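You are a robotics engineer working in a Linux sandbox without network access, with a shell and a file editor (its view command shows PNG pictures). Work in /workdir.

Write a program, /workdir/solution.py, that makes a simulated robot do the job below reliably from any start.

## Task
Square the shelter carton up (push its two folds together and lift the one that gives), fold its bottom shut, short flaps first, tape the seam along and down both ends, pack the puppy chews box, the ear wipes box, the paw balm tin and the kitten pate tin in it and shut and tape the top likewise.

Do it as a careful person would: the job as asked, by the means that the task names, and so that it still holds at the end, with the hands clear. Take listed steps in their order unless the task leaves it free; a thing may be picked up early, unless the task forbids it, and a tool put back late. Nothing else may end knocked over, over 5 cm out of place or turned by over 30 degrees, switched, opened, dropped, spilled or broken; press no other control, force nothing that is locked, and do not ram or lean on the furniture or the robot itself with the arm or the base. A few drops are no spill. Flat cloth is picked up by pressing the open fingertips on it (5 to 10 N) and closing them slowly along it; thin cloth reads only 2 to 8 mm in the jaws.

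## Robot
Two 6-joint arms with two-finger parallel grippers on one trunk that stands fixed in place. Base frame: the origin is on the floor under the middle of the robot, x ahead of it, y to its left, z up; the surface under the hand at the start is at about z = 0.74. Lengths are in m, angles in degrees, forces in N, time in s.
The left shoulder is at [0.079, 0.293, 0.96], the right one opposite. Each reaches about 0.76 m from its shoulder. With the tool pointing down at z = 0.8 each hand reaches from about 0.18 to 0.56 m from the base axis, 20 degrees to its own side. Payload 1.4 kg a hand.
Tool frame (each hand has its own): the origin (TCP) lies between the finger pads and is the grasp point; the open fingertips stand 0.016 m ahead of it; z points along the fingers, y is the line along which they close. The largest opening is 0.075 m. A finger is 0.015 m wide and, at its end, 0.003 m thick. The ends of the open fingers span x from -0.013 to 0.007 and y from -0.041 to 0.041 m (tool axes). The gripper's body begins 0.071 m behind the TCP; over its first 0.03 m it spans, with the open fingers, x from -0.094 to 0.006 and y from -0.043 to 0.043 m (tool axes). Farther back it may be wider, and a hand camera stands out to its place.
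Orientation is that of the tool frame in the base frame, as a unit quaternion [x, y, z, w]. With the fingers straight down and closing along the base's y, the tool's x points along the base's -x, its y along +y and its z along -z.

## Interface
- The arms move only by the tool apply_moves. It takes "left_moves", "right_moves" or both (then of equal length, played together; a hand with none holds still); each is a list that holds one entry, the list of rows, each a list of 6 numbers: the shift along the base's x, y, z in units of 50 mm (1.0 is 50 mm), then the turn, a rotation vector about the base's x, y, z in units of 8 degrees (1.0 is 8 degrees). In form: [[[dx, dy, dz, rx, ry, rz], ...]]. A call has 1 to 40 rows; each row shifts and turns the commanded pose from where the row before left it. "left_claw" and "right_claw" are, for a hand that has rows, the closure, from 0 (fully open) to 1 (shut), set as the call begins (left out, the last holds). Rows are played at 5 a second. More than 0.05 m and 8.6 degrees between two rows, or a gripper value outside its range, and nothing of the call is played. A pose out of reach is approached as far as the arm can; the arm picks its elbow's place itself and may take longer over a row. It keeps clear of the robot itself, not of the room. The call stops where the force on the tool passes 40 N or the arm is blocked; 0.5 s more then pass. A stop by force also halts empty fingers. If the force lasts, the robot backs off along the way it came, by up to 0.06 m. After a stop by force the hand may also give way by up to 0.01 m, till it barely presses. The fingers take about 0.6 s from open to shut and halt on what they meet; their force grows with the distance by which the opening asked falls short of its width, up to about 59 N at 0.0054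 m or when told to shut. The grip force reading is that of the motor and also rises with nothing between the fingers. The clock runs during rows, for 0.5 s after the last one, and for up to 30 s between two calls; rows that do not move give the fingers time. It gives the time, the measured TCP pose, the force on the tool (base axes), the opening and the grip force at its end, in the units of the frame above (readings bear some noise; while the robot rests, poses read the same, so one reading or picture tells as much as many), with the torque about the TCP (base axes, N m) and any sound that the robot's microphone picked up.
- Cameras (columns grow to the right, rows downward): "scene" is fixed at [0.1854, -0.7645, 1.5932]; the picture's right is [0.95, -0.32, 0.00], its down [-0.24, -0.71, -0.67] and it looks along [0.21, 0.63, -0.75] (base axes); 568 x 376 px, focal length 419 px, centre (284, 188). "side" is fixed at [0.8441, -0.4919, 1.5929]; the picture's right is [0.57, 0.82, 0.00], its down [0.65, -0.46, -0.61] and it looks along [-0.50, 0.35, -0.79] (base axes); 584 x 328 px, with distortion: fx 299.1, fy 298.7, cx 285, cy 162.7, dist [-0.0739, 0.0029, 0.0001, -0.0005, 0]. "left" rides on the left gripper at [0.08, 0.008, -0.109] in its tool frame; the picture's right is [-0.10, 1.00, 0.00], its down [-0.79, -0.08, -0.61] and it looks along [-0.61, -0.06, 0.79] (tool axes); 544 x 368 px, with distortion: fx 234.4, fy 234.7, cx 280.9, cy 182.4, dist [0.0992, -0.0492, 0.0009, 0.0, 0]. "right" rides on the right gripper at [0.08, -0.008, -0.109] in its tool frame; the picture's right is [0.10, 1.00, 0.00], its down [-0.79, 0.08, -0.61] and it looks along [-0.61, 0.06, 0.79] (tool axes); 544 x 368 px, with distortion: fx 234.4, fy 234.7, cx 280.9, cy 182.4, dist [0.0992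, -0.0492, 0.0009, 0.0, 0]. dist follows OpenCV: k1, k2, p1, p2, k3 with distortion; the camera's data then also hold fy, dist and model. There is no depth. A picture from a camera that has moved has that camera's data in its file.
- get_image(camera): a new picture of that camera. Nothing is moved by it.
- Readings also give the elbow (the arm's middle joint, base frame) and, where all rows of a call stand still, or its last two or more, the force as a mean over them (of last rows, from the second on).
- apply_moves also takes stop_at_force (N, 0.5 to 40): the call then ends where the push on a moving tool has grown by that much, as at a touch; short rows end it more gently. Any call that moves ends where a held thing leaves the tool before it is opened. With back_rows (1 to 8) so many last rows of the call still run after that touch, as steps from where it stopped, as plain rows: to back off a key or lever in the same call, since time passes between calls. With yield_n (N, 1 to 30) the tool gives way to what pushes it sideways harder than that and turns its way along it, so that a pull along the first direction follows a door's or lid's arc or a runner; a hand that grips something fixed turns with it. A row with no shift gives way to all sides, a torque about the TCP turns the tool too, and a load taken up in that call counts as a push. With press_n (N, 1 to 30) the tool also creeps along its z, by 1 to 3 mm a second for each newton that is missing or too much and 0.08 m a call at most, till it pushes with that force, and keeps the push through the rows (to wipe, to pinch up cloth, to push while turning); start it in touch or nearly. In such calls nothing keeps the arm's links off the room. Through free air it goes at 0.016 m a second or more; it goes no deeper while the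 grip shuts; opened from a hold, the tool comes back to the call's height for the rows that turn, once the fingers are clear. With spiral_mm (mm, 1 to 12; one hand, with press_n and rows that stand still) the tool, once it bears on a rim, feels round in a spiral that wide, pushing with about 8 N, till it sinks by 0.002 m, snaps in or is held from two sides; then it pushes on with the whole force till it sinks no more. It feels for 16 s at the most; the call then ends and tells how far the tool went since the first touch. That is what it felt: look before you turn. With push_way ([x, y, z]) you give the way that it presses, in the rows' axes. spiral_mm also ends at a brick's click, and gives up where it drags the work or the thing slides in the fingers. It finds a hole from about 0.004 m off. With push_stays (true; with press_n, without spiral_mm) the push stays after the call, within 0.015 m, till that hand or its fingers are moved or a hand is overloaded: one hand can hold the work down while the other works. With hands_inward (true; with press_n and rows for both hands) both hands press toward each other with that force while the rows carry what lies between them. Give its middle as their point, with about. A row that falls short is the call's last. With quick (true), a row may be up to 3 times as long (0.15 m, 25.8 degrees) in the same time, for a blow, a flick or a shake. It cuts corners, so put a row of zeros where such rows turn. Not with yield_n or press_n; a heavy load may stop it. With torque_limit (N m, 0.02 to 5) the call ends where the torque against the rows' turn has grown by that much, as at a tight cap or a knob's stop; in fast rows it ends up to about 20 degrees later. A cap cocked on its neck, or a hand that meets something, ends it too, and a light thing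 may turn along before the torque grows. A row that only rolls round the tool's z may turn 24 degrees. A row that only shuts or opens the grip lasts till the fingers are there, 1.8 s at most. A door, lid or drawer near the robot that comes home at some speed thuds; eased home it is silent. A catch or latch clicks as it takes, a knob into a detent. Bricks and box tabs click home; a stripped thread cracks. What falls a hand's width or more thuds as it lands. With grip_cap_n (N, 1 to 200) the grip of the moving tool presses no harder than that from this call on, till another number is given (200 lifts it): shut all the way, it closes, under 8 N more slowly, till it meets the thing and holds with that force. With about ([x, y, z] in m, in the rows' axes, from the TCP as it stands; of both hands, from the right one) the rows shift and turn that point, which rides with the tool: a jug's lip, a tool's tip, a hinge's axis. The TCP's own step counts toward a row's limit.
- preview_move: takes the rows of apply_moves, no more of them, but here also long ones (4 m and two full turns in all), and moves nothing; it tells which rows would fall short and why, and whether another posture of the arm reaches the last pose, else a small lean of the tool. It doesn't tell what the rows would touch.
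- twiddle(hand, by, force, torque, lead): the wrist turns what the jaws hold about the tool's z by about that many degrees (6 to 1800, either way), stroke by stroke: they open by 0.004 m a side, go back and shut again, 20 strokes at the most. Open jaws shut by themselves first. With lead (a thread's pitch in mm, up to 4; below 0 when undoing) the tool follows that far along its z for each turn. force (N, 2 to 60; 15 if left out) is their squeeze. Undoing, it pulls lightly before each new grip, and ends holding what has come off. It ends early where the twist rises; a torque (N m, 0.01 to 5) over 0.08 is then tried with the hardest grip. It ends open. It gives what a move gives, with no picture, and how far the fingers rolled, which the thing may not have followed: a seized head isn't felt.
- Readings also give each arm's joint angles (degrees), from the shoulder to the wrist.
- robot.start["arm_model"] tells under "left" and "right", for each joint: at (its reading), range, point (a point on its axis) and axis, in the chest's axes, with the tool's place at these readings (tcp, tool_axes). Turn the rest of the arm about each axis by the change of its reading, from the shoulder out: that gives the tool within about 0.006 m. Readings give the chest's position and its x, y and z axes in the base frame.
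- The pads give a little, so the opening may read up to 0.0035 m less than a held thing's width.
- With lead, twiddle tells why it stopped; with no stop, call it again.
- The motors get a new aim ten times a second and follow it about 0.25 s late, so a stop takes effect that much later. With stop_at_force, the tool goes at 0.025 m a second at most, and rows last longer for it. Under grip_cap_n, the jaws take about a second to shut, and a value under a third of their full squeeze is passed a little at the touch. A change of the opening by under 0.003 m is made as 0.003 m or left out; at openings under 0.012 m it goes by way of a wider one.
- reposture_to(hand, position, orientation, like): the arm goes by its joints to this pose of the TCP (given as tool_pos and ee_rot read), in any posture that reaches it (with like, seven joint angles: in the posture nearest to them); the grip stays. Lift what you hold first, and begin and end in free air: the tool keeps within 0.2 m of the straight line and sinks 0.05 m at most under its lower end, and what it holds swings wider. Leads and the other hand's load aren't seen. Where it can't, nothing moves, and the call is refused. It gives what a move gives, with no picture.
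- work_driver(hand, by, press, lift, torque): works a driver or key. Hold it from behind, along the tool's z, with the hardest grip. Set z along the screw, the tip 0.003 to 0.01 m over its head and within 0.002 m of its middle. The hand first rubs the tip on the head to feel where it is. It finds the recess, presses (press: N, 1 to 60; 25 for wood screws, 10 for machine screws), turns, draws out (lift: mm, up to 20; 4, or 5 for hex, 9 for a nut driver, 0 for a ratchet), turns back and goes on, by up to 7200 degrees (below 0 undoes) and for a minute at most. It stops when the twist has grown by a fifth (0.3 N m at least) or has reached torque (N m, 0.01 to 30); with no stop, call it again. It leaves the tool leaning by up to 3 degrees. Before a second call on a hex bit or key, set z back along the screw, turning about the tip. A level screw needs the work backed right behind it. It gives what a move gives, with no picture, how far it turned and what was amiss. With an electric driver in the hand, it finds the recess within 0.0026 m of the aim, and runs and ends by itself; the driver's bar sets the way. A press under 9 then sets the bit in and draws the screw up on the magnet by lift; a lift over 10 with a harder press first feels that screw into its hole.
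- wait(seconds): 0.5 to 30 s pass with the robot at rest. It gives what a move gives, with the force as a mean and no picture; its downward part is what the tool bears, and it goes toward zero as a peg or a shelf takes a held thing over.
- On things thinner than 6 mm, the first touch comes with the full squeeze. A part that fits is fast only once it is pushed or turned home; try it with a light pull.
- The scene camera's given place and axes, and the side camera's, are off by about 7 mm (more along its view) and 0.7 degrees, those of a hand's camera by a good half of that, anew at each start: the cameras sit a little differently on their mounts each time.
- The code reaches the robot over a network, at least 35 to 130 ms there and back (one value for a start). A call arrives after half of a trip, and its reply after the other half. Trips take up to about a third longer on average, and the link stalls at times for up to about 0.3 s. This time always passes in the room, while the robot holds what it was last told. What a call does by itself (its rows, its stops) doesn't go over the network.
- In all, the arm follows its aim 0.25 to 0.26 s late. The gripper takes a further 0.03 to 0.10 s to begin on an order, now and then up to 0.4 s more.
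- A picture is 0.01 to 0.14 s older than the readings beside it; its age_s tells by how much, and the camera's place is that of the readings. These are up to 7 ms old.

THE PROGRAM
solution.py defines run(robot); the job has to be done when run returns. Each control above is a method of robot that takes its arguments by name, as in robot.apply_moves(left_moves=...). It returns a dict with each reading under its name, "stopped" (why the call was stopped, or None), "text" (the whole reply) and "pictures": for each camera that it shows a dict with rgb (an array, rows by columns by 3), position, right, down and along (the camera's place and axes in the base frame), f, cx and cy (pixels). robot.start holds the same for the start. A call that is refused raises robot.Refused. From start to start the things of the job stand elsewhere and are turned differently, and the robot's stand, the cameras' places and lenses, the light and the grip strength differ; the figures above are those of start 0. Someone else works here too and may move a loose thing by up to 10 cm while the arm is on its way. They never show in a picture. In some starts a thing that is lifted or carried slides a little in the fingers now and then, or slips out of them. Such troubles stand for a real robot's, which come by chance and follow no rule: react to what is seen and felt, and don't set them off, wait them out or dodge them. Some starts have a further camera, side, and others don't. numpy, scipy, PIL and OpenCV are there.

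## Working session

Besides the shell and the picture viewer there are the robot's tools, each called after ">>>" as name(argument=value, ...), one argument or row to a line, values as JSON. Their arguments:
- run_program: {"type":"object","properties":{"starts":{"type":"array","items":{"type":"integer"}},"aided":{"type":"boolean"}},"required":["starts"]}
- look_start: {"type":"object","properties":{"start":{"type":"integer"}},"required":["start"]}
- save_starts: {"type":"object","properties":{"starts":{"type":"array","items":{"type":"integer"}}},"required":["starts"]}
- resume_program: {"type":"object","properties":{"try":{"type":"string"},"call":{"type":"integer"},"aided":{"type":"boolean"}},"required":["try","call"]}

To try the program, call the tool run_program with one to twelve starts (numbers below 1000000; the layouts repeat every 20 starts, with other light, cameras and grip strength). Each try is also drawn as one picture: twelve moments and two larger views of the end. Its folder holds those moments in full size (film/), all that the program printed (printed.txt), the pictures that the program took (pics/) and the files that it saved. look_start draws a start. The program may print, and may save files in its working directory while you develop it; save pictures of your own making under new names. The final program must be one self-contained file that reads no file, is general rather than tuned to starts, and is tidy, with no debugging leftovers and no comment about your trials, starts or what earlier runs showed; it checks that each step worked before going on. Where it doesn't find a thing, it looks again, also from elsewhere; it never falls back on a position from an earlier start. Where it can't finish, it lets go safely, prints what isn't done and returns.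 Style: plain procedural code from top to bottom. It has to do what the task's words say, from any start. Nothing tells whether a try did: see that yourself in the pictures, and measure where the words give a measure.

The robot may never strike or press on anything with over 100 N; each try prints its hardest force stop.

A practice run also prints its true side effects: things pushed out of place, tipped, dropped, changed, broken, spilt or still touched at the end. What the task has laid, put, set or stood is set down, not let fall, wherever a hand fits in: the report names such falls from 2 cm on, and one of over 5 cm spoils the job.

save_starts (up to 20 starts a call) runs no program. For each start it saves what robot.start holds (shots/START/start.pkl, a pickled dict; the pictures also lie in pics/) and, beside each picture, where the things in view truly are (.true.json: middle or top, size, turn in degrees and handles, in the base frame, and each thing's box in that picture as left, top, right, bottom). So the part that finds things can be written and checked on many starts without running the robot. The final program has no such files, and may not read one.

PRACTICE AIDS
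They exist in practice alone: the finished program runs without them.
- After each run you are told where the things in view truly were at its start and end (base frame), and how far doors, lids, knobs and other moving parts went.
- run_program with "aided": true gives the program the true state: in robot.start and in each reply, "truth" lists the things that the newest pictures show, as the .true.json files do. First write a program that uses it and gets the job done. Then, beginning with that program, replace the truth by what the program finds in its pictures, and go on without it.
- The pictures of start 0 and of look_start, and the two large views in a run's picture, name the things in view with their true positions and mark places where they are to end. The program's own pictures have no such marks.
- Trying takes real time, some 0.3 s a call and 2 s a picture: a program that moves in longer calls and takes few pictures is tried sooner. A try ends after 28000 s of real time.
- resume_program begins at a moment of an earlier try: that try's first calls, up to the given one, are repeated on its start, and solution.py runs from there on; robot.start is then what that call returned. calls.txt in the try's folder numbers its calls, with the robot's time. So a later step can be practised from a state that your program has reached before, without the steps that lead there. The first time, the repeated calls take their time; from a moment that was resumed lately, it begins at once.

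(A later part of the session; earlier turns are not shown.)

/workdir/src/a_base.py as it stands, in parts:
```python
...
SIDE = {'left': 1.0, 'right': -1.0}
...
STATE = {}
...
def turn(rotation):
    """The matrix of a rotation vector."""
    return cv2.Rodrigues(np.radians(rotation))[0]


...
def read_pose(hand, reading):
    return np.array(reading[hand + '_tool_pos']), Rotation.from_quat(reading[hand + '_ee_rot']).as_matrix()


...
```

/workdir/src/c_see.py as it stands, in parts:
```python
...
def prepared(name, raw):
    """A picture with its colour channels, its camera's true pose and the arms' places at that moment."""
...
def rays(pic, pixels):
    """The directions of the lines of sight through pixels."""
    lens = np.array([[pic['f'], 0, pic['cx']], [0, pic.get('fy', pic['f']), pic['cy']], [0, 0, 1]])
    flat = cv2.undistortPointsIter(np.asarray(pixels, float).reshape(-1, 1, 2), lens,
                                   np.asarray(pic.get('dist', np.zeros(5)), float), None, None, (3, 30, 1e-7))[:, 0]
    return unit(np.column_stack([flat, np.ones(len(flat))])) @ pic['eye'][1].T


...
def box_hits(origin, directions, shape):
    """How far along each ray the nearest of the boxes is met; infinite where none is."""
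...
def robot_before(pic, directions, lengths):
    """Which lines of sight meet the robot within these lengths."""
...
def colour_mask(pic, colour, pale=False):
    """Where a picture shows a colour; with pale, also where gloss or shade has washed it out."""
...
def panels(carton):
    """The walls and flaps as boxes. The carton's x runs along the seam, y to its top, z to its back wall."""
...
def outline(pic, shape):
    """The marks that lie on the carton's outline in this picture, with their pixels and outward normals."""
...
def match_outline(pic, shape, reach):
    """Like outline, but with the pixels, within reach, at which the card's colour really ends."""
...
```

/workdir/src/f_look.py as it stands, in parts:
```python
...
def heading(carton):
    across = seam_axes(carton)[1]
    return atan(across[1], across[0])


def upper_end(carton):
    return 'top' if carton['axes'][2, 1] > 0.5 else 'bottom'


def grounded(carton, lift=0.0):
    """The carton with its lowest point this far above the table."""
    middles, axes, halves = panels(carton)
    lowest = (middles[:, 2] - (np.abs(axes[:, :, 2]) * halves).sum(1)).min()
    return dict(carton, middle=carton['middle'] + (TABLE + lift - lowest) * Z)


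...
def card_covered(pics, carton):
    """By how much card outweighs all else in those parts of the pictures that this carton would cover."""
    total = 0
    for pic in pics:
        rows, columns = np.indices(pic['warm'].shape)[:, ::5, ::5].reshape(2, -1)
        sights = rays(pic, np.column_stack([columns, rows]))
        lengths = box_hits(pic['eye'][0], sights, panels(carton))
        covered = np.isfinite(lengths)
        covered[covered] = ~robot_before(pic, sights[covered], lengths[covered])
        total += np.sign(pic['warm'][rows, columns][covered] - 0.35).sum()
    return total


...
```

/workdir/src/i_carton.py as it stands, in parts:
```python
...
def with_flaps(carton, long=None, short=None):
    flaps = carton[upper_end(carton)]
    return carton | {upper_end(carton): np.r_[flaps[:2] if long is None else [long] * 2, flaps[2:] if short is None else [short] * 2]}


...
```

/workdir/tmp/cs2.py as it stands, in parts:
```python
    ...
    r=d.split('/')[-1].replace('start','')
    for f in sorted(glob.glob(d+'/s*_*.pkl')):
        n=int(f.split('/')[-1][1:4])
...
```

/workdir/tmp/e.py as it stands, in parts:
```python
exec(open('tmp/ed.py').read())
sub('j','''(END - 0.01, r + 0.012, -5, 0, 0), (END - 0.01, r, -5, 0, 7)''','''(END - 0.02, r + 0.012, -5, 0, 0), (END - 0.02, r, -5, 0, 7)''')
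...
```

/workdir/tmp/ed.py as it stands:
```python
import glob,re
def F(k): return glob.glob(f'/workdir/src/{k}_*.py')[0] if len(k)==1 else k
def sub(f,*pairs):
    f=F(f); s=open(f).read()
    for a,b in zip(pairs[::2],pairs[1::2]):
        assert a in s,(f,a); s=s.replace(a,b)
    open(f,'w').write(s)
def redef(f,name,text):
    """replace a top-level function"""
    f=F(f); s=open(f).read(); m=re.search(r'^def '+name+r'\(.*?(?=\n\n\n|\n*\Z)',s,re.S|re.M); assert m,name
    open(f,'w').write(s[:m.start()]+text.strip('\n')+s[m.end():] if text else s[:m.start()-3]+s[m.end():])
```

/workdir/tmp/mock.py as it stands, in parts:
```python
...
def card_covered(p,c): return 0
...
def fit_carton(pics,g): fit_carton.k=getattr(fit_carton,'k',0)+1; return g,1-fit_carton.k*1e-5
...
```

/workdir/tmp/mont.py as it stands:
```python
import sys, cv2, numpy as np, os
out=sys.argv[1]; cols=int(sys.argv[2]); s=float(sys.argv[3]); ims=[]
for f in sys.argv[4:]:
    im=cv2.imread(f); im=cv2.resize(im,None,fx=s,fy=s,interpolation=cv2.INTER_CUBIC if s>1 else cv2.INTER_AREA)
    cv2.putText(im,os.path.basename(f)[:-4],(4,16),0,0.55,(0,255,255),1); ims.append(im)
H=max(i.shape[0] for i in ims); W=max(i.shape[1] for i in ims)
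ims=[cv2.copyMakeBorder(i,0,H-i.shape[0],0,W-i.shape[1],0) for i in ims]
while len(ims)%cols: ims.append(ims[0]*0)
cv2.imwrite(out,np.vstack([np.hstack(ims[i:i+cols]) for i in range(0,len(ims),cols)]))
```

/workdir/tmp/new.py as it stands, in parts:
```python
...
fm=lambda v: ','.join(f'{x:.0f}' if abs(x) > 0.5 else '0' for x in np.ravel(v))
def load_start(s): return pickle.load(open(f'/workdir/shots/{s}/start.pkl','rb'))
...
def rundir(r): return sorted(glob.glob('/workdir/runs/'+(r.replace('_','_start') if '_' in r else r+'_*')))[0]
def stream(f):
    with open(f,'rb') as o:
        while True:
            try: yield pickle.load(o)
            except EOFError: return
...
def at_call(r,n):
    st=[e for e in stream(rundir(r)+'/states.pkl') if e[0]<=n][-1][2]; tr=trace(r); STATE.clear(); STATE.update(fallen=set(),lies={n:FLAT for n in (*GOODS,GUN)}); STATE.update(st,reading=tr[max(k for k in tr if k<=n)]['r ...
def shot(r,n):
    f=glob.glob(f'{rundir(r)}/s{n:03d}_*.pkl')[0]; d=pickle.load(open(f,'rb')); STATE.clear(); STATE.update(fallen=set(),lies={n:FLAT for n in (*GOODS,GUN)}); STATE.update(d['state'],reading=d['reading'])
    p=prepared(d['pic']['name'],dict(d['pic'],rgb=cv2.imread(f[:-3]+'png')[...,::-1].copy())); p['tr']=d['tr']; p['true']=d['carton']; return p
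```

```bash
cd /workdir && cat runs/099*/sum.txt | cut -c1-220; sed -n '/^## 6/,$p' runs/099*/log.txt | grep -v "^##" | head -14 | cut -c1-170
```

```text
[0@0]   39 calibrated 0.74 look 0.00 err -2,0,0
[1@45][2@55][3@55]   *62 travel chews slid -1,-4,42
   !62 travel stopped: stopped in row 12 (right hand): the held thing left the tool;
   62 SLIPPED puppy chews box
[4@83][5@127][6@149]END @160 t310
150 travel |l 411,-21,967 F1,-1,2 w0 | C 412,-169,866 y-0 p-90 r-0 s90 b0,0,0,0 t1,0,0,0
151 travel |r 413,-317,972 F1,1,1 w0 | C 412,-169,866 y-0 p-90 r0 s90 b0,0,0,0 t1,0,0,0
153 push_short_flaps |l 409,-79,963 F2,4,4 |r 407,-259,966 F2,-4,1 | C 412,-168,866 y-1 p-90 r-0 s89 b0,0,24,24 t1,0,0,0
154 push_short_flaps |l 402,-84,866 F0,-4,4 |r 399,-253,868 F-1,3,2 | C 409,-169,866 y-0 p-90 r0 s88 b0,0,154,155 t3,0,0,0
155 push_short_flaps |l 410,-71,966 F2,-1,0 |r 409,-267,971 F-1,0,-1 | C 410,-169,866 y-0 p-90 r0 s88 b0,0,87,88 t2,0,0,0
156 travel |r 356,-284,1055 F1,0,1 | C 410,-169,866 y-0 p-90 r-0 s88 b0,0,87,88 t2,0,0,0
158 travel |l 391,-19,1035 F0,0,0 | C 410,-169,866 y-0 p-90 r0 s88 b0,0,87,88 t2,0,0,0
```

```bash
cd /workdir && python3 - <<'E'
for d,a in (('098_start505',146),('099_start505',146)):
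    L=[l.split() for l in open(f'runs/{d}/calls.txt')]
    print(' '.join(f"{b[0]}:{float(b[1])-float(p[1]):.1f}" if b[3]=='apply_moves' else 'pic' for p,b in zip(L[a-1:],L[a:])))
E
ls runs/098_start505/pics | grep png | tail -18 | tr '\n' ' '; ls runs/098_start505/film; grep -n "^def look_from" -B12 -A32 src/*.py | cut -d- -f3-
```

```text
pic 148:2.7 149:6.3 150:3.4 151:3.2 pic 153:2.0 pic pic 156:2.9 157:5.2 pic 159:6.6 160:5.9 pic 162:2.3 pic pic 165:2.2 166:5.9 pic 168:2.7 169:6.5 170:3.9 171:3.5 pic 173:2.1 pic pic 176:2.7 177:5.5 pic 179:6.5 180:5.5 pic 182:1.9 pic pic 185:1.3 186:3.9 187:1.0 188:4.8
147:4.4 pic pic 150:2.4 151:3.1 pic 153:2.8 154:6.3 155:3.7 156:3.1 pic 158:1.9 pic pic
170_left.png 171_scene.png 174_scene.png 179_right.png 182_left.png 183_scene.png 186_scene.png 189_right.png 191_left.png 192_scene.png 195_scene.png 200_right.png 203_left.png 204_scene.png 207_scene.png 210_right.png 212_left.png 213_scene.png 00_0s.png
01_24s.png
02_65s.png
03_99s.png
04_136s.png
05_168s.png
06_207s.png
07_253s.png
08_295s.png
09_322s.png
10_381s.png
11_406s.png


# ---------------------------------------------------------------- looking

src/f_look.py:5:def look_from(hand, target, eyes, claw=None, up=None):
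    """Takes a picture of target from the first of these places that the hand's camera can get to.

    The gripper hides the picture's lower part; up is the side that should stay in view."""
    present, clear = joints_for(hand, *STATE['aim'][hand]), clearance(hand, 0.075)

    def score(pose):
        return min(margin(motor_angles(hand, *pose)) / 10, clear(*pose).min() / 0.04)

    def rolls(eye):
        sight = unit(target - eye)
        poses = [viewing(eye, target, turn(roll * sight) @ frame(sight, vec(-1, 0.1, 0))[:, 0]) for roll in range(0, 360, 15)]
        return sorted(poses, key=lambda pose: np.abs(joints_for(hand, *pose) - present).max() if up is None else -pose[1][:, 0] @ up)

    travel(hand, choose((pose for eye in eyes for pose in rolls(eye)), score, 'look'), claw)
    STATE['last look'] = photograph(hand)
    return STATE['last look']


def around(target, bearing, rise, distance):
    """Places round a target, those nearest to the wanted bearing, angle of rise and distance first."""
    changes = sorted(itertools.product(range(-4, 5), (0, 1, -1, 2), (0, 1, -1, 2)), key=lambda change: np.abs(change).sum())
    return [target + (distance + 0.04 * c) * turn((bearing + 25 * a) * Z) @ [cos(rise + 10 * b), 0, sin(rise + 10 * b)]
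            for a, b, c in changes]


def bearing_to(hand, point):
    return atan(0.3 * SIDE[hand] - point[1], 0.06 - point[0])


def survey():
    """Calibrates the arms and finds the table, the carton, the tape gun and the goods."""
    pics = [prepared(name, raw) for name, raw in STATE['robot'].start['pictures'].items()]
```

```bash
cd /workdir && sed -n '/^def prepared/,/^def project/p' src/c_see.py; sed -n '/^def robot_before/,/^def sample/p' src/c_see.py | head -40; ls runs/098_start505/pics | grep png | tail -30 | head -14| tr '\n' ' '; python3 tmp/mont.py tmp/m.png 3 0.8 runs/098_start505/pics/{168_right,170_left,171_scene,189_right,191_left,192_scene}.png
```

```text
def prepared(name, raw):
    """A picture with its colour channels, its camera's true pose and the arms' places at that moment."""
    pic = dict(raw, name=name)
    logs = np.log(cv2.GaussianBlur(raw['rgb'].astype(np.float32), (0, 0), 0.6) + 3)
    warm, pic['light'] = logs[..., 0] - logs[..., 2], logs.mean(2)
    counts, edges = np.histogram(warm[pic['light'] > 4.2], np.arange(-0.2, 0.34, 0.01))
    pic['warm'] = warm - np.float32(edges[np.convolve(counts, np.ones(5), 'same').argmax()] + 0.005)
    pic['green'] = logs[..., 1] - (logs[..., 0] + logs[..., 2]) / 2
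    pic['told'] = np.array(raw['position']), np.column_stack([raw['right'], raw['down'], raw['along']])
    pic['joints'] = {hand: joints_for(hand, *read_pose(hand, STATE['reading'])) for hand in SIDE}
    pic['widths'] = {hand: opening(hand) for hand in SIDE}
    pic['held'] = dict(STATE['held'])
    return located(pic)


def located(pic):
    """The picture with the camera and the arms where the present calibration puts them."""
    name, (place, axes) = pic['name'], pic['told']
    tools = {hand: true_pose(hand, pic['joints'][hand]) for hand in SIDE}
    if name in SIDE:
        p, R = chain(name, pic['joints'][name])[:2]
        place, axes = tools[name][0] + tools[name][1] @ R.T @ (place - p), tools[name][1] @ R.T @ axes
    balls = [part for hand in SIDE
             for part in (arm_balls(hand, *tools[hand], pic['widths'][hand]), placed(pic['held'][hand], *tools[hand]))]
    return dict(pic, eye=nudged(place, axes, STATE['mounts'][name]), balls=np.vstack(balls))


def photograph(*names):
    return [prepared(name, STATE['robot'].get_image(camera=name)['pictures'][name]) for name in names]


def fixed_cameras():
    return [name for name in STATE['mounts'] if name not in SIDE]


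def project(pic, points):
def robot_before(pic, directions, lengths):
    """Which lines of sight meet the robot within these lengths."""
    offsets, radii = pic['balls'][:, :3] - pic['eye'][0], pic['balls'][:, 3]
    apart = np.linalg.norm(offsets, axis=1) > radii + 0.03
    offsets, radii = offsets[apart], radii[apart] + 0.006
    along = directions @ offsets.T
    meets = ((offsets ** 2).sum(1) - along ** 2 < radii ** 2) & (along > 0) & (along < lengths[:, None])
    return meets.any(1) | (box_hits(pic['eye'][0], directions, boxes(*TRUNK)) < lengths)


def visible(pic, points):
    """Which points lie in the picture and are not hidden by the robot."""
    seen = in_view(pic, points)
    sight = points[seen] - pic['eye'][0]
    seen[seen] = ~robot_before(pic, unit(sight), np.linalg.norm(sight, axis=1))
    return seen


def sample(image, pixels):
124_right.png 125_scene.png 128_scene.png 145_right.png 148_left.png 149_scene.png 152_scene.png 158_right.png 160_left.png 161_scene.png 164_scene.png 167_right.png 170_left.png 171_scene.png [ WARN:0@0.010] global loadsave.cpp:275 findDecoder imread_('runs/098_start505/pics/168_right.png'): can't open/read file: check file path/integrity
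Traceback (most recent call last):
  File "/workdir/tmp/mont.py", line 4, in <module>
    im=cv2.imread(f); im=cv2.resize(im,None,fx=s,fy=s,interpolation=cv2.INTER_CUBIC if s>1 else cv2.INTER_AREA)
                         ~~~~~~~~~~^^^^^^^^^^^^^^^^^^^^^^^^^^^^^^^^^^^^^^^^^^^^^^^^^^^^^^^^^^^^^^^^^^^^^^^^^^^^
cv2.error: OpenCV(4.12.0) /io/opencv/modules/imgproc/src/resize.cpp:4208: error: (-215:Assertion failed) !ssize.empty() in function 'resize'
```

```bash
cd /workdir && cat > tmp/fin.py <<'E'
exec(open('/workdir/tmp/new.py').read())
def final_pics(run,names,start):
    """pictures of a final-build run, arms reconstructed from the hand cameras among names"""
    st=load_start(start); rd=dict(STATE['reading']); raws={}
    for n in names:
        f=f'{rundir(run)}/pics/{n}'; raws[n]=r=dict(json.load(open(f+'.json')),rgb=cv2.imread(f+'.png')[...,::-1].copy()); h=n.split('_')[1]
        if h in SIDE:
            cam=lambda r:(np.array(r['position']),np.column_stack([r['right'],r['down'],r['along']]))
            (c0,A0),(c,A),(p0,R0)=cam(st['pictures'][h]),cam(r),read_pose(h,st); D=A@A0.T
            rd[h+'_tool_pos']=c+D@(p0-c0); rd[h+'_ee_rot']=Rotation.from_matrix(D@R0).as_quat(); rd[h+'_gripper_width']=0.0
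    STATE['reading']=rd
    return [prepared(n.split('_')[1],raws[n]) for n in names]
def drawn(pic,c):
    im=pic['rgb'][...,::-1].copy()
    for q in outline(pic,panels(c))[1]: cv2.circle(im,tuple(map(int,q)),2,(0,0,255),-1)
    for q in match_outline(pic,panels(c),4)[1]: cv2.circle(im,tuple(map(int,q)),2,(0,255,0),-1)
    return im
E
cat > tmp/q3.py <<'E'
exec(open('/workdir/tmp/fin.py').read())
at_call('099_505',150); before=STATE['carton']; ims=[]
for names in (('167_right','170_left','171_scene'),('179_right','182_left','183_scene'),('189_right','191_left','192_scene'),('200_right','203_left','204_scene')):
    pics=final_pics('098_505',names,5)
    for g in (with_flaps(before,short=85.),before):
        c,s=fit_carton(pics,g); print(names[0],'%.2f'%s,[card_covered([p],c) for p in pics],fm(c['middle']*1000),fm(heading(c)),fm(c['shear']),fm(c['bottom']))
        if names[0][:3]=='179': ims.append(np.hstack([cv2.resize(drawn(p,c),(435,294)) for p in pics]))
cv2.imwrite('tmp/m.png',np.vstack(ims))
E
python3 tmp/q3.py
```

```text
167_right 0.70 [np.float32(994.0), np.float32(943.0), np.float32(214.0)] 404,-169,866 0 89 0,-2,87,79
167_right 0.69 [np.float32(918.0), np.float32(992.0), np.float32(208.0)] 404,-169,866 0 89 1,-2,39,20
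179_right 0.80 [np.float32(1048.0), np.float32(886.0), np.float32(196.0)] 409,-167,866 1 88 -1,-1,86,89
179_right 0.70 [np.float32(1029.0), np.float32(913.0), np.float32(194.0)] 409,-167,866 1 88 -1,-1,3,14
189_right 0.83 [np.float32(1019.0), np.float32(1000.0), np.float32(227.0)] 403,-167,866 4 88 -1,-1,87,89
189_right 0.71 [np.float32(963.0), np.float32(1011.0), np.float32(223.0)] 402,-167,866 3 88 0,-1,39,9
200_right 0.79 [np.float32(1082.0), np.float32(882.0), np.float32(187.0)] 406,-164,866 4 89 5,-1,87,86
200_right 0.67 [np.float32(1083.0), np.float32(875.0), np.float32(184.0)] 406,-165,866 4 88 5,-1,18,4
```

```bash
cd /workdir && grep -n "look_at_carton(.\+)" src/*.py | cut -c1-190; grep -n "'card':" -B6 -A3 src/c_see.py | cut -c1-190; nproc; cat > tmp/cc.py <<'E'
exec(open('/workdir/tmp/fin.py').read())
def feats(pics,g):
    c,s=fit_carton(pics,g); n=sum(len(outline(p,panels(c))[0]) for p in pics); o=[]
    for pic in pics:
        rows, columns = np.indices(pic['warm'].shape)[:, ::5, ::5].reshape(2, -1)
        sights = rays(pic, np.column_stack([columns, rows])); lengths = box_hits(pic['eye'][0], sights, panels(c))
        cov = np.isfinite(lengths); cov[cov] = ~robot_before(pic, sights[cov], lengths[cov])
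        o.append(np.column_stack([np.flatnonzero(cov)]+[pic[k][rows,columns][cov] for k in ('warm','green','light')]).astype(np.float32))
    return dict(c=c,s=s,n=n,px=o)
out=open(f'/workdir/tmp/cc{sys.argv[1]}.pkl','wb')
dirs=sorted(d for r in ('083','085','090','091','092') for d in glob.glob(f'/workdir/runs/{r}_*'))[int(sys.argv[1])::2]
if sys.argv[1]=='0':
    at_call('099_505',150); before=STATE['carton']
    for names in (('158_right','160_left','161_scene'),('167_right','170_left','171_scene'),('179_right','182_left','183_scene'),('189_right','191_left','192_scene'),('200_right','203_left','204_scene')):
        pics=final_pics('098_505',names,5); pickle.dump(('098_505',names[0],'A',feats(pics,with_flaps(before,short=85.)),feats(pics,before)),out)
for d in dirs:
    r=d.split('/')[-1].replace('start',''); fs=sorted(glob.glob(d+'/s*_*.pkl')); ns=[(int(f.split('/')[-1][1:].split('_')[0]),f.split('_')[-1][:-4]) for f in fs]; done=set()
    for a,b,c in zip(ns,ns[1:],ns[2:]):
        if {a[1],b[1]}=={'left','right'} and c[1]=='scene' and c[0]==b[0]+1:
            t=pickle.load(open(glob.glob(f'{d}/s{c[0]:03d}_*.pkl')[0],'rb'))['carton']
            if not t or abs(t['axes'][2,1])<0.9: continue
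            e=upper_end(t); f=t[e]; L,S=f[:2].mean(),f[2:].mean()
            if L<10 and S<10: right,alts=dict(short=0.),[('a',dict(short=85.))]
            elif L<10: right,alts=dict(short=85.),[('A',dict(short=0.)),('b',dict(long=44.))]
            elif L<60: right,alts=dict(long=44.),[('B',dict(long=0.)),('c',dict(long=90.))]
            else: right,alts=dict(long=90.),[('C',dict(long=50.))]
            if (e,alts[0][0]) in done: continue
            done.add((e,alts[0][0])); pics=[shot(r,k[0]) for k in (a,b,c)]; g=grounded(dict(t,axes=turn((heading(t)-heading(STATE['carton']))*Z)@STATE['carton']['axes'])) if upper_end(STATE['carton'])==e else t
            R_=feats(pics,with_flaps(g,**right))
            for k,alt in alts: pickle.dump((r,c[0],k,R_,feats(pics,with_flaps(g,**alt))),out); out.flush()
E
export OMP_NUM_THREADS=1 OPENBLAS_NUM_THREADS=1; (timeout 560 python3 tmp/cc.py 0 > tmp/o0 2>&1 & timeout 560 python3 tmp/cc.py 1 > tmp/o1 2>&1; wait); tail -3 tmp/o0; tail -3 tmp/o1; ls -la tmp/cc?.pkl
```

```text
src/f_look.py:165:def look_at_carton(*guesses):
src/i_carton.py:157:                flat = look_at_carton(STATE['flat place'], flat)
src/i_carton.py:158:        flat = look_at_carton(push_folds(), flat)
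src/i_carton.py:248:    look_at_carton(*sorted(guesses, key=lambda guess: np.linalg.norm(guess['axes'] - passed[-1][0]['axes'])))
src/i_carton.py:368:    look_at_carton(with_flaps(STATE['carton'], long=-3.0))
src/i_carton.py:387:        carton = look_at_carton(push_short_flaps(*{'bottom': (160, 2), 'top': (148, 15)}[upper_end(before)]), before)
src/i_carton.py:398:        carton = look_at_carton(push_long_flaps(), before)
src/j_tape.py:200:        carton = look_at_carton(STATE['carton'], with_flaps(STATE['carton'], long=50.0))
src/k_run.py:64:            STATE['false alarm'] = shift_between(STATE['carton'], look_at_carton()) < 0.005
101-def colour_mask(pic, colour, pale=False):
102-    """Where a picture shows a colour; with pale, also where gloss or shade has washed it out."""
103-    warm, green = pic['warm'], pic['green']
104-    if colour.endswith(' or metal'):
105-        grey = (np.abs(warm) < 0.2) & (pic['light'] > 3.9)
106-        return colour_mask(pic, colour.split()[0], pale) | grey & (green < np.percentile(np.r_[green[grey][::20], 0], 70) - 0.028)
107:    if colour == 'card':
108-        return (np.abs(warm - 0.53) < 0.1) & (green > 0.02) & (green < 0.14)
109-    if colour == 'table':
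110-        return (np.abs(warm) < 0.13) & (green > 0.025) & (green < 0.14) & (pic['light'] > 3.9)
2
-rw-r--r-- 1 agent agent 18221237 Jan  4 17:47 tmp/cc0.pkl
-rw-r--r-- 1 agent agent 18078567 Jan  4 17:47 tmp/cc1.pkl
```

```bash
cd /workdir && cat > tmp/cd.py <<'E'
exec(open('/workdir/tmp/fin.py').read())
D=[]
for k in '01':
    try:
        for e in stream(f'/workdir/tmp/cc{k}.pkl'): D.append(e)
    except Exception: pass
def verdict(k,c):
    f=c[upper_end(c)]
    return f[2:].min()>65 if k in 'aA' else f[:2].min()>35 if k in 'bB' else f[:2].min()>75
print(len(D)); D=[e for e in D if verdict(e[2],e[3]['c'])!=verdict(e[2],e[4]['c'])]; print(len(D),len({e[0] for e in D}))
loose=lambda f: sum(np.sign(p[:,1]-.35).sum() for p in f['px'])
def tight(f,w=.17,g0=0,g1=.16,pen=1): return sum(np.where((np.abs(p[:,1]-.53)<w)&(p[:,2]>g0)&(p[:,2]<g1),1,-pen).sum() for p in f['px'])
crit=dict(share=lambda f:f['s']*1000,loose=loose,tight=tight,tight2=lambda f:tight(f,.1,.02,.14),tight3=lambda f:tight(f,pen=2),mix=lambda f:loose(f)+1000*f['s'],mixt=lambda f:tight(f)+1000*f['s'],mixh=lambda f:tight(f)+500*f['s'])
for n,fn in crit.items():
    print(f'{n:7s}',' | '.join(k+' '+fm(np.sort([fn(e[3])-fn(e[4]) for e in D if e[2]==k])[:3])+' m'+fm(np.median([fn(e[3])-fn(e[4]) for e in D if e[2]==k])) for k in 'aAbBcC' if any(e[2]==k for e in D)))
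print({k:sum(e[2]==k for e in D) for k in 'aAbBcC'})
E
python3 tmp/cd.py
```

```text
502
470 43
share   a -89,-66,-45 m88 | A -96,-76,-55 m65 | b 81,127,135 m252 | B 84,99,100 m245 | c -140,-64,-48 m37 | C 29,31,60 m121
loose   a 158,200,201 m259 | A -20,-17,-6 m104 | b 118,261,268 m349 | B 41,66,74 m292 | c 27,30,37 m66 | C 17,19,20 m75
tight   a 126,165,168 m242 | A 87,178,182 m242 | b 84,245,248 m360 | B 57,72,78 m316 | c 19,29,30 m62 | C 29,35,37 m82
tight2  a -138,-119,-116 m-22 | A 87,178,188 m246 | b -172,-134,-121 m294 | B 47,62,78 m294 | c -3,0,6 m41 | C 39,45,48 m90
tight3  a 105,123,126 m232 | A 174,357,365 m484 | b -37,192,210 m399 | B 94,100,101 m563 | c -4,10,10 m45 | C 75,85,87 m173
mix     a 160,199,245 m353 | A -15,0,39 m165 | b 255,401,417 m593 | B 125,166,196 m551 | c -101,-10,-3 m98 | C 49,80,90 m199
mixt    a 162,165,205 m332 | A 61,116,139 m314 | b 221,375,411 m627 | B 141,172,214 m570 | c -121,-12,-9 m94 | C 75,92,104 m204
mixh    a 198,202,203 m289 | A 74,154,159 m279 | b 153,311,328 m500 | B 99,122,146 m470 | c -51,15,16 m81 | C 60,60,75 m138
{'a': 81, 'A': 88, 'b': 57, 'B': 83, 'c': 79, 'C': 82}
```

```bash
cd /workdir && sed -i "s/^crit=.*/crit={str(a):(lambda f,a=a:tight(f,*a)) for a in [(.17,0,.16),(.2,0,.16),(.17,.01,.16),(.17,-.01,.16),(.17,0,.2),(.2,0,.2),(.22,.005,.18),(.25,0,.18),(.2,-.015,.18)]}/" tmp/cd.py && python3 tmp/cd.py | sed 's/,[0-9-]* m/ m/g' | tail -10
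```

```text
(0.17, 0, 0.16) a 126,165 m242 | A 87,178 m242 | b 84,245 m360 | B 57,72 m316 | c 19,29 m62 | C 29,35 m82
(0.2, 0, 0.16) a 138,178 m259 | A 83,174 m242 | b 312,312 m391 | B 53,74 m314 | c 32,33 m67 | C 27,32 m80
(0.17, 0.01, 0.16) a 122,162 m241 | A 87,178 m243 | b 78,240 m358 | B 57,72 m316 | c 19,29 m62 | C 29,35 m84
(0.17, -0.01, 0.16) a 128,165 m242 | A 87,178 m242 | b 86,248 m360 | B 57,72 m316 | c 19,29 m62 | C 29,35 m80
(0.17, 0, 0.2) a 126,165 m243 | A 87,178 m242 | b 84,245 m360 | B 57,72 m316 | c 19,29 m62 | C 29,35 m82
(0.2, 0, 0.2) a 138,178 m259 | A 83,174 m242 | b 312,312 m391 | B 53,74 m314 | c 32,33 m67 | C 27,32 m80
(0.22, 0.005, 0.18) a 138,176 m261 | A 81,171 m240 | b 284,316 m402 | B 59,74 m316 | c 37,37 m71 | C 25,29 m78
(0.25, 0, 0.18) a 148,182 m261 | A 79,170 m236 | b 318,324 m411 | B 59,78 m314 | c 39,40 m74 | C 25,27 m73
(0.2, -0.015, 0.18) a 140,185 m261 | A 83,174 m241 | b 310,328 m388 | B 53,74 m314 | c 32,33 m68 | C 27,32 m78
{'a': 81, 'A': 88, 'b': 57, 'B': 83, 'c': 79, 'C': 82}
```

```bash
cd /workdir && cat > tmp/e1.py <<'E'
exec(open('tmp/ed.py').read())
sub('c',"(np.abs(warm - 0.53) < 0.1) & (green > 0.02) & (green < 0.14)","(np.abs(warm - 0.53) < 0.1 + 0.12 * pale) & (np.abs(green - 0.08) < 0.06 + 0.02 * pale)")
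sub('f',"total += np.sign(pic['warm'][rows, columns][covered] - 0.35).sum()","total += 2 * colour_mask(pic, 'card', pale=True)[rows, columns][covered].sum() - covered.sum()")
E
python3 tmp/e1.py; cat runs/098*/printed.txt | cut -c1-100; cat tmp/tq.py; python3 tmp/tq.py 098 500 501 502 503 504 506 507 508 509 510 511
```

```text
Stopped: the short flaps do not stay folded. Not done: fold the short bottom flaps, fold the long bo
"""tq.py RUN [starts]: views of the tape after each taping pass, from pics/ (works for final builds)"""
import sys,glob,os,cv2,numpy as np,json
rows=[]
ds=[f'/workdir/runs/{sys.argv[1]}_start{s}' for s in sys.argv[2:]] or sorted(glob.glob(f'/workdir/runs/{sys.argv[1]}_*'))
for d in ds:
    fs=sorted(glob.glob(d+'/pics/*.png'),key=lambda f:int(os.path.basename(f).split('_')[0])); ns=[int(os.path.basename(f).split('_')[0]) for f in fs]; ims=[]
    cuts=[i+1 for i in range(1,len(fs)-1) if ns[i+1]-ns[i]>32 and fs[i].endswith('left.png')]
    for i in cuts:
        for f in [f for f in fs[i:] if f.endswith(('left.png','right.png'))][:3]:
            j=json.load(open(f[:-3]+'json')); im=cv2.imread(f); g=im.astype(float)+3; w=np.log(g[...,2]/g[...,0])
            best=None
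            for x in np.arange(.33,.52,.03):
                q=np.array([x,-.19,.82 if i!=cuts[0] else .87])-j['position']; u,v=int(j['cx']+j['f']*(q@j['right'])/(q@j['along'])),int(j['cy']+j['f']*(q@j['down'])/(q@j['along']))
                s=-abs(u-j['cx'])-abs(v-110)
                if best is None or s>best[0]: best=s,u,v
            _,u,v=best; u=np.clip(u,125,400); v=np.clip(v,105,260); ims.append(im[v-105:v+105,u-125:u+125].copy())
    if len(ims)>6: print(d,'passes',len(ims)//3); ims=[cv2.resize(np.hstack(ims),(1500,210))]
    else: ims+=[np.zeros((210,250,3),np.uint8)]*(6-len(ims))
    r=np.hstack(ims); cv2.putText(r,d.split('start')[1],(4,16),0,0.55,(0,255,255),1); rows.append(r)
im=np.vstack(rows); s=min(0.8,1100/len(im)); cv2.imwrite('/workdir/tmp/m.png',cv2.resize(im,None,fx=s,fy=s,interpolation=cv2.INTER_AREA))
/workdir/runs/098_start501 passes 3
```

View /workdir/tmp/m.png

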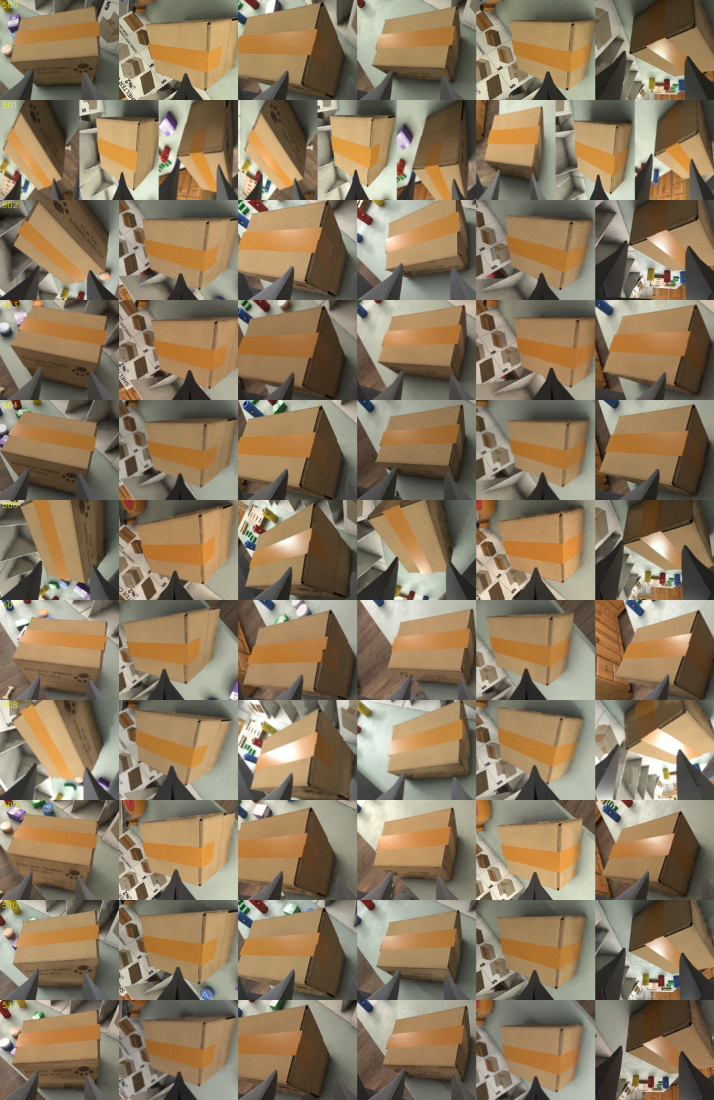

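```bash
cd /workdir && cp -r src bak/src_18 && python3 build.py 20
```

```text
(no output)
```

>>> run_program(
  starts=[512,513,514,515,516,517,518,519,521,525,526,528],
  aided=true,
)

```text
start 512: the program ran to its end; ended at 1231 s after 576 calls; force stops 0; side effects: none; picture: runs/100_start512/film.png
truly, at the start (base frame, m): shelter carton middle [0.483, -0.15, 0.742], turned -98.0 degrees; puppy chews box middle [0.399, 0.021, 0.757], turned -103.0 degrees; shelter carton inside top [0.439, -0.143, 0.818], turned -98.0 degrees; ear wipes box middle [0.539, 0.104, 0.753], turned 135.0 degrees; paw balm tin middle [0.563, 0.212, 0.755], turned 3.0 degrees; kitten pate tin middle [0.629, 0.002, 0.757], turned 51.0 degrees; shelter carton left bottom flap middle [0.404, -0.103, 0.748], turned to 0.0 degrees (shut 90.0, open 0.0); shelter carton front bottom flap middle [0.395, -0.137, 0.742], turned to 0.0 degrees (shut 90.0, open 0.0); treat tube middle [0.462, 0.337, 0.781], turned -91.0 degrees; shelter carton back bottom flap middle [0.374, -0.285, 0.751], turned to 0.0 degrees (shut 90.0, open 0.0); keeper cap middle [0.494, 0.476, 0.749], turned -101.0 degrees; shelter carton left wall middle [0.488, -0.115, 0.748], turned to 2.0 degrees (shut 90.0, open 0.0); shelter carton right bottom flap middle [0.373, -0.32, 0.744], turned to -0.0 degrees (shut 90.0, open 0.0); shelter carton back wall middle [0.462, -0.298, 0.751], turned to 178.0 degrees (shut 90.0, open 0.0); shelter carton right wall middle [0.457, -0.333, 0.744], turned to 2.0 degrees (shut 90.0, open 0.0); shelter carton left top flap middle [0.572, -0.127, 0.748], turned to 0.0 degrees (shut 90.0, open 0.0)
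truly, at the end (base frame, m): shelter carton middle [0.504, -0.132, 0.792], turned -51.0 degrees; puppy chews box middle [0.446, -0.118, 0.764], turned 33.0 degrees; paw balm tin middle [0.397, -0.172, 0.762], turned 178.0 degrees; shelter carton left top flap middle [0.399, -0.123, 0.839], turned to 90.0 degrees (shut 90.0, open 0.0); shelter carton left wall middle [0.375, -0.094, 0.792], turned to 89.7 degrees (shut 90.0, open 0.0); shelter carton back top flap middle [0.415, -0.205, 0.843], turned to 90.3 degrees (shut 90.0, open 0.0); shelter carton front top flap middle [0.475, -0.156, 0.843], turned to 90.3 degrees (shut 90.0, open 0.0); shelter carton back wall middle [0.385, -0.229, 0.792], turned to 90.3 degrees (shut 90.0, open 0.0); shelter carton right top flap middle [0.491, -0.238, 0.839], turned to 90.3 degrees (shut 90.0, open 0.0); shelter carton right wall middle [0.515, -0.268, 0.792], turned to 89.7 degrees (shut 90.0, open 0.0); red tape gun middle [0.517, -0.524, 0.769], turned 1.0 degrees
truly, parts that move: shelter carton left bottom flap turns from 90 (shut) to 0 (open) degrees: 0 at the start, 0 to 155.4 on the way, 89.8 at the end; shelter carton front bottom flap turns from 90 (shut) to 0 (open) degrees: 0 at the start, -0.2 to 90.4 on the way, 90.1 at the end; shelter carton back bottom flap turns from 90 (shut) to 0 (open) degrees: 0 at the start, -0.7 to 90.4 on the way, 90.1 at the end; shelter carton left wall turns from 90 (shut) to 0 (open) degrees: 2 at the start, 2 to 135 on the way, 89.7 at the end; shelter carton right bottom flap turns from 90 (shut) to 0 (open) degrees: -0 at the start, -0 to 153.9 on the way, 89.8 at the end; shelter carton back wall turns from 90 (shut) to 0 (open) degrees: 178 at the start, 45 to 178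 on the way, 90.3 at the end; shelter carton right wall turns from 90 (shut) to 0 (open) degrees: 2 at the start, 2 to 135 on the way, 89.7 at the end; shelter carton left top flap turns from 90 (shut) to 0 (open) degrees: 0 at the start, -3.6 to 138.5 on the way, 90 at the end

start 513: the program ran to its end; ended at 1001 s after 479 calls; force stops 0; side effects: none; picture: runs/100_start513/film.png
truly, at the start (base frame, m): puppy chews box middle [0.353, 0.031, 0.757], turned -100.0 degrees; shelter carton inside top [0.361, -0.139, 0.818], turned -86.0 degrees; ear wipes box middle [0.434, 0.219, 0.753], turned -98.0 degrees; paw balm tin middle [0.369, 0.136, 0.755], turned 14.0 degrees; kitten pate tin middle [0.464, 0.13, 0.757], turned -68.0 degrees; shelter carton left bottom flap middle [0.318, -0.107, 0.748], turned to 0.0 degrees (shut 90.0, open 0.0); keeper cap middle [0.291, 0.468, 0.749], turned -93.0 degrees; shelter carton front bottom flap middle [0.317, -0.142, 0.742], turned to 0.0 degrees (shut 90.0, open 0.0); spinner base middle [0.421, 0.582, 0.756], turned -86.0 degrees; shelter carton left wall middle [0.403, -0.101, 0.748], turned to 2.0 degrees (shut 90.0, open 0.0); treat tube middle [0.388, 0.329, 0.781], turned -80.0 degrees; treat tube middle [0.278, 0.326, 0.781], turned -83.0 degrees; shelter carton back bottom flap middle [0.327, -0.292, 0.751], turned to 0.0 degrees (shut 90.0, open 0.0); shelter carton left top flap middle [0.487, -0.095, 0.748], turned to 0.0 degrees (shut 90.0, open 0.0); shelter carton front top flap middle [0.494, -0.13, 0.742], turned to 0.0 degrees (shut 90.0, open 0.0); shelter carton back wall middle [0.415, -0.286, 0.751], turned to 178.0 degrees (shut 90.0, open 0.0)
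truly, at the end (base frame, m): shelter carton middle [0.474, -0.133, 0.792], turned -53.0 degrees; puppy chews box middle [0.419, -0.116, 0.764], turned 35.0 degrees; shelter carton inside top [0.413, -0.179, 0.748], turned -53.0 degrees; ear wipes box middle [0.471, -0.193, 0.76], turned -141.0 degrees; paw balm tin middle [0.365, -0.167, 0.762], turned 41.0 degrees; kitten pate tin middle [0.413, -0.216, 0.763], turned 7.0 degrees; shelter carton left top flap middle [0.369, -0.121, 0.839], turned to 90.8 degrees (shut 90.0, open 0.0); shelter carton left wall middle [0.346, -0.091, 0.792], turned to 89.6 degrees (shut 90.0, open 0.0); shelter carton back top flap middle [0.383, -0.203, 0.843], turned to 90.4 degrees (shut 90.0, open 0.0); shelter carton front top flap middle [0.444, -0.156, 0.843], turned to 90.4 degrees (shut 90.0, open 0.0); shelter carton left bottom flap middle [0.369, -0.121, 0.745], turned to 89.7 degrees (shut 90.0, open 0.0); shelter carton back wall middle [0.353, -0.226, 0.792], turned to 90.4 degrees (shut 90.0, open 0.0); shelter carton right top flap middle [0.458, -0.238, 0.838], turned to 91.0 degrees (shut 90.0, open 0.0); shelter carton right wall middle [0.481, -0.269, 0.792], turned to 89.6 degrees (shut 90.0, open 0.0); red tape gun middle [0.457, -0.538, 0.769], turned 10.0 degrees; wiring chart middle [0.692, -0.065, 0.873], turned 94.0 degrees
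truly, parts that move: shelter carton left bottom flap turns from 90 (shut) to 0 (open) degrees: 0 at the start, 0 to 155.5 on the way, 89.7 at the end; shelter carton front bottom flap turns from 90 (shut) to 0 (open) degrees: 0 at the start, -0.7 to 90.4 on the way, 90.1 at the end; shelter carton left wall turns from 90 (shut) to 0 (open) degrees: 2 at the start, 2 to 135 on the way, 89.6 at the end; shelter carton back bottom flap turns from 90 (shut) to 0 (open) degrees: 0 at the start, -1 to 90.4 on the way, 90.1 at the end; shelter carton left top flap turns from 90 (shut) to 0 (open) degrees: 0 at the start, -1.4 to 138.7 on the way, 90.8 at the end; shelter carton front top flap turns from 90 (shut) to 0 (open) degrees: 0 at the start, -0.4 to 90.4 on the way, 90.4 at the end; shelter carton back wall turns from 90 (shut) to 0 (open) degrees: 178 at the start, 45 to 178 on the way, 90.4 at the end; shelter carton back top flap turns from 90 (shut) to 0 (open) degrees: 0 at the start, -0.3 to 90.5 on the way, 90.4 at the end

start 514: the program ran to its end; ended at 1080 s after 496 calls; force stops 0; side effects: none; picture: runs/100_start514/film.png
truly, at the start (base frame, m): shelter carton middle [0.397, -0.105, 0.742], turned -80.0 degrees; puppy chews box middle [0.446, 0.09, 0.757], turned 119.0 degrees; shelter carton inside top [0.354, -0.113, 0.818], turned -80.0 degrees; ear wipes box middle [0.577, 0.186, 0.753], turned -6.0 degrees; paw balm tin middle [0.317, 0.159, 0.755], turned 174.0 degrees; kitten pate tin middle [0.437, 0.245, 0.757], turned 30.0 degrees; shelter carton left bottom flap middle [0.308, -0.085, 0.748], turned to 0.0 degrees (shut 90.0, open 0.0); shelter carton front bottom flap middle [0.31, -0.12, 0.742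], turned to 0.0 degrees (shut 90.0, open 0.0); shelter carton left wall middle [0.391, -0.07, 0.748], turned to 2.0 degrees (shut 90.0, open 0.0); shelter carton back bottom flap middle [0.336, -0.268, 0.751], turned to 0.0 degrees (shut 90.0, open 0.0); shelter carton left top flap middle [0.475, -0.056, 0.748], turned to 0.0 degrees (shut 90.0, open 0.0); shelter carton front top flap middle [0.485, -0.09, 0.742], turned to 0.0 degrees (shut 90.0, open 0.0); shelter carton back wall middle [0.423, -0.253, 0.751], turned to 178.0 degrees (shut 90.0, open 0.0); treat tube middle [0.326, 0.371, 0.781], turned -80.0 degrees; treat tube middle [0.436, 0.379, 0.781], turned -77.0 degrees; shelter carton right bottom flap middle [0.346, -0.302, 0.744], turned to -0.0 degrees (shut 90.0, open 0.0)
truly, at the end (base frame, m): shelter carton middle [0.475, -0.137, 0.792], turned -53.0 degrees; puppy chews box middle [0.415, -0.115, 0.764], turned 34.0 degrees; shelter carton inside top [0.414, -0.183, 0.748], turned -53.0 degrees; ear wipes box middle [0.468, -0.184, 0.76], turned -142.0 degrees; paw balm tin middle [0.37, -0.17, 0.762], turned 164.0 degrees; kitten pate tin middle [0.416, -0.219, 0.763], turned 108.0 degrees; shelter carton left top flap middle [0.37, -0.125, 0.839], turned to 90.3 degrees (shut 90.0, open 0.0); shelter carton left wall middle [0.346, -0.095, 0.792], turned to 89.5 degrees (shut 90.0, open 0.0); shelter carton back top flap middle [0.384, -0.208, 0.843], turned to 90.3 degrees (shut 90.0, open 0.0); shelter carton front top flap middle [0.444, -0.16, 0.843], turned to 90.4 degrees (shut 90.0, open 0.0); shelter carton left bottom flap middle [0.37, -0.125, 0.745], turned to 89.7 degrees (shut 90.0, open 0.0); shelter carton back wall middle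 [0.353, -0.231, 0.792], turned to 90.5 degrees (shut 90.0, open 0.0); shelter carton right top flap middle [0.458, -0.243, 0.839], turned to 90.6 degrees (shut 90.0, open 0.0); shelter carton back bottom flap middle [0.384, -0.208, 0.742], turned to 90.0 degrees (shut 90.0, open 0.0); shelter carton right wall middle [0.482, -0.273, 0.792], turned to 89.5 degrees (shut 90.0, open 0.0); red tape gun middle [0.532, -0.433, 0.769], turned 21.0 degrees
truly, parts that move: shelter carton left bottom flap turns from 90 (shut) to 0 (open) degrees: 0 at the start, 0 to 155.4 on the way, 89.7 at the end; shelter carton front bottom flap turns from 90 (shut) to 0 (open) degrees: 0 at the start, 0 to 90.4 on the way, 90.1 at the end; shelter carton left wall turns from 90 (shut) to 0 (open) degrees: 2 at the start, 2 to 135 on the way, 89.5 at the end; shelter carton back bottom flap turns from 90 (shut) to 0 (open) degrees: 0 at the start, -0.2 to 90.3 on the way, 90 at the end; shelter carton left top flap turns from 90 (shut) to 0 (open) degrees: 0 at the start, -1.9 to 138.6 on the way, 90.3 at the end; shelter carton front top flap turns from 90 (shut) to 0 (open) degrees: 0 at the start, -1.7 to 90.4 on the way, 90.4 at the end; shelter carton back wall turns from 90 (shut) to 0 (open) degrees: 178 at the start, 45 to 178 on the way, 90.5 at the end; shelter carton right bottom flap turns from 90 (shut) to 0 (open) degrees: -0 at the start, -0 to 154.3 on the way, 89.8 at the end

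start 515: the program ran to its end; ended at 1093 s after 499 calls; force stops 0; side effects: none; picture: runs/100_start515/film.png
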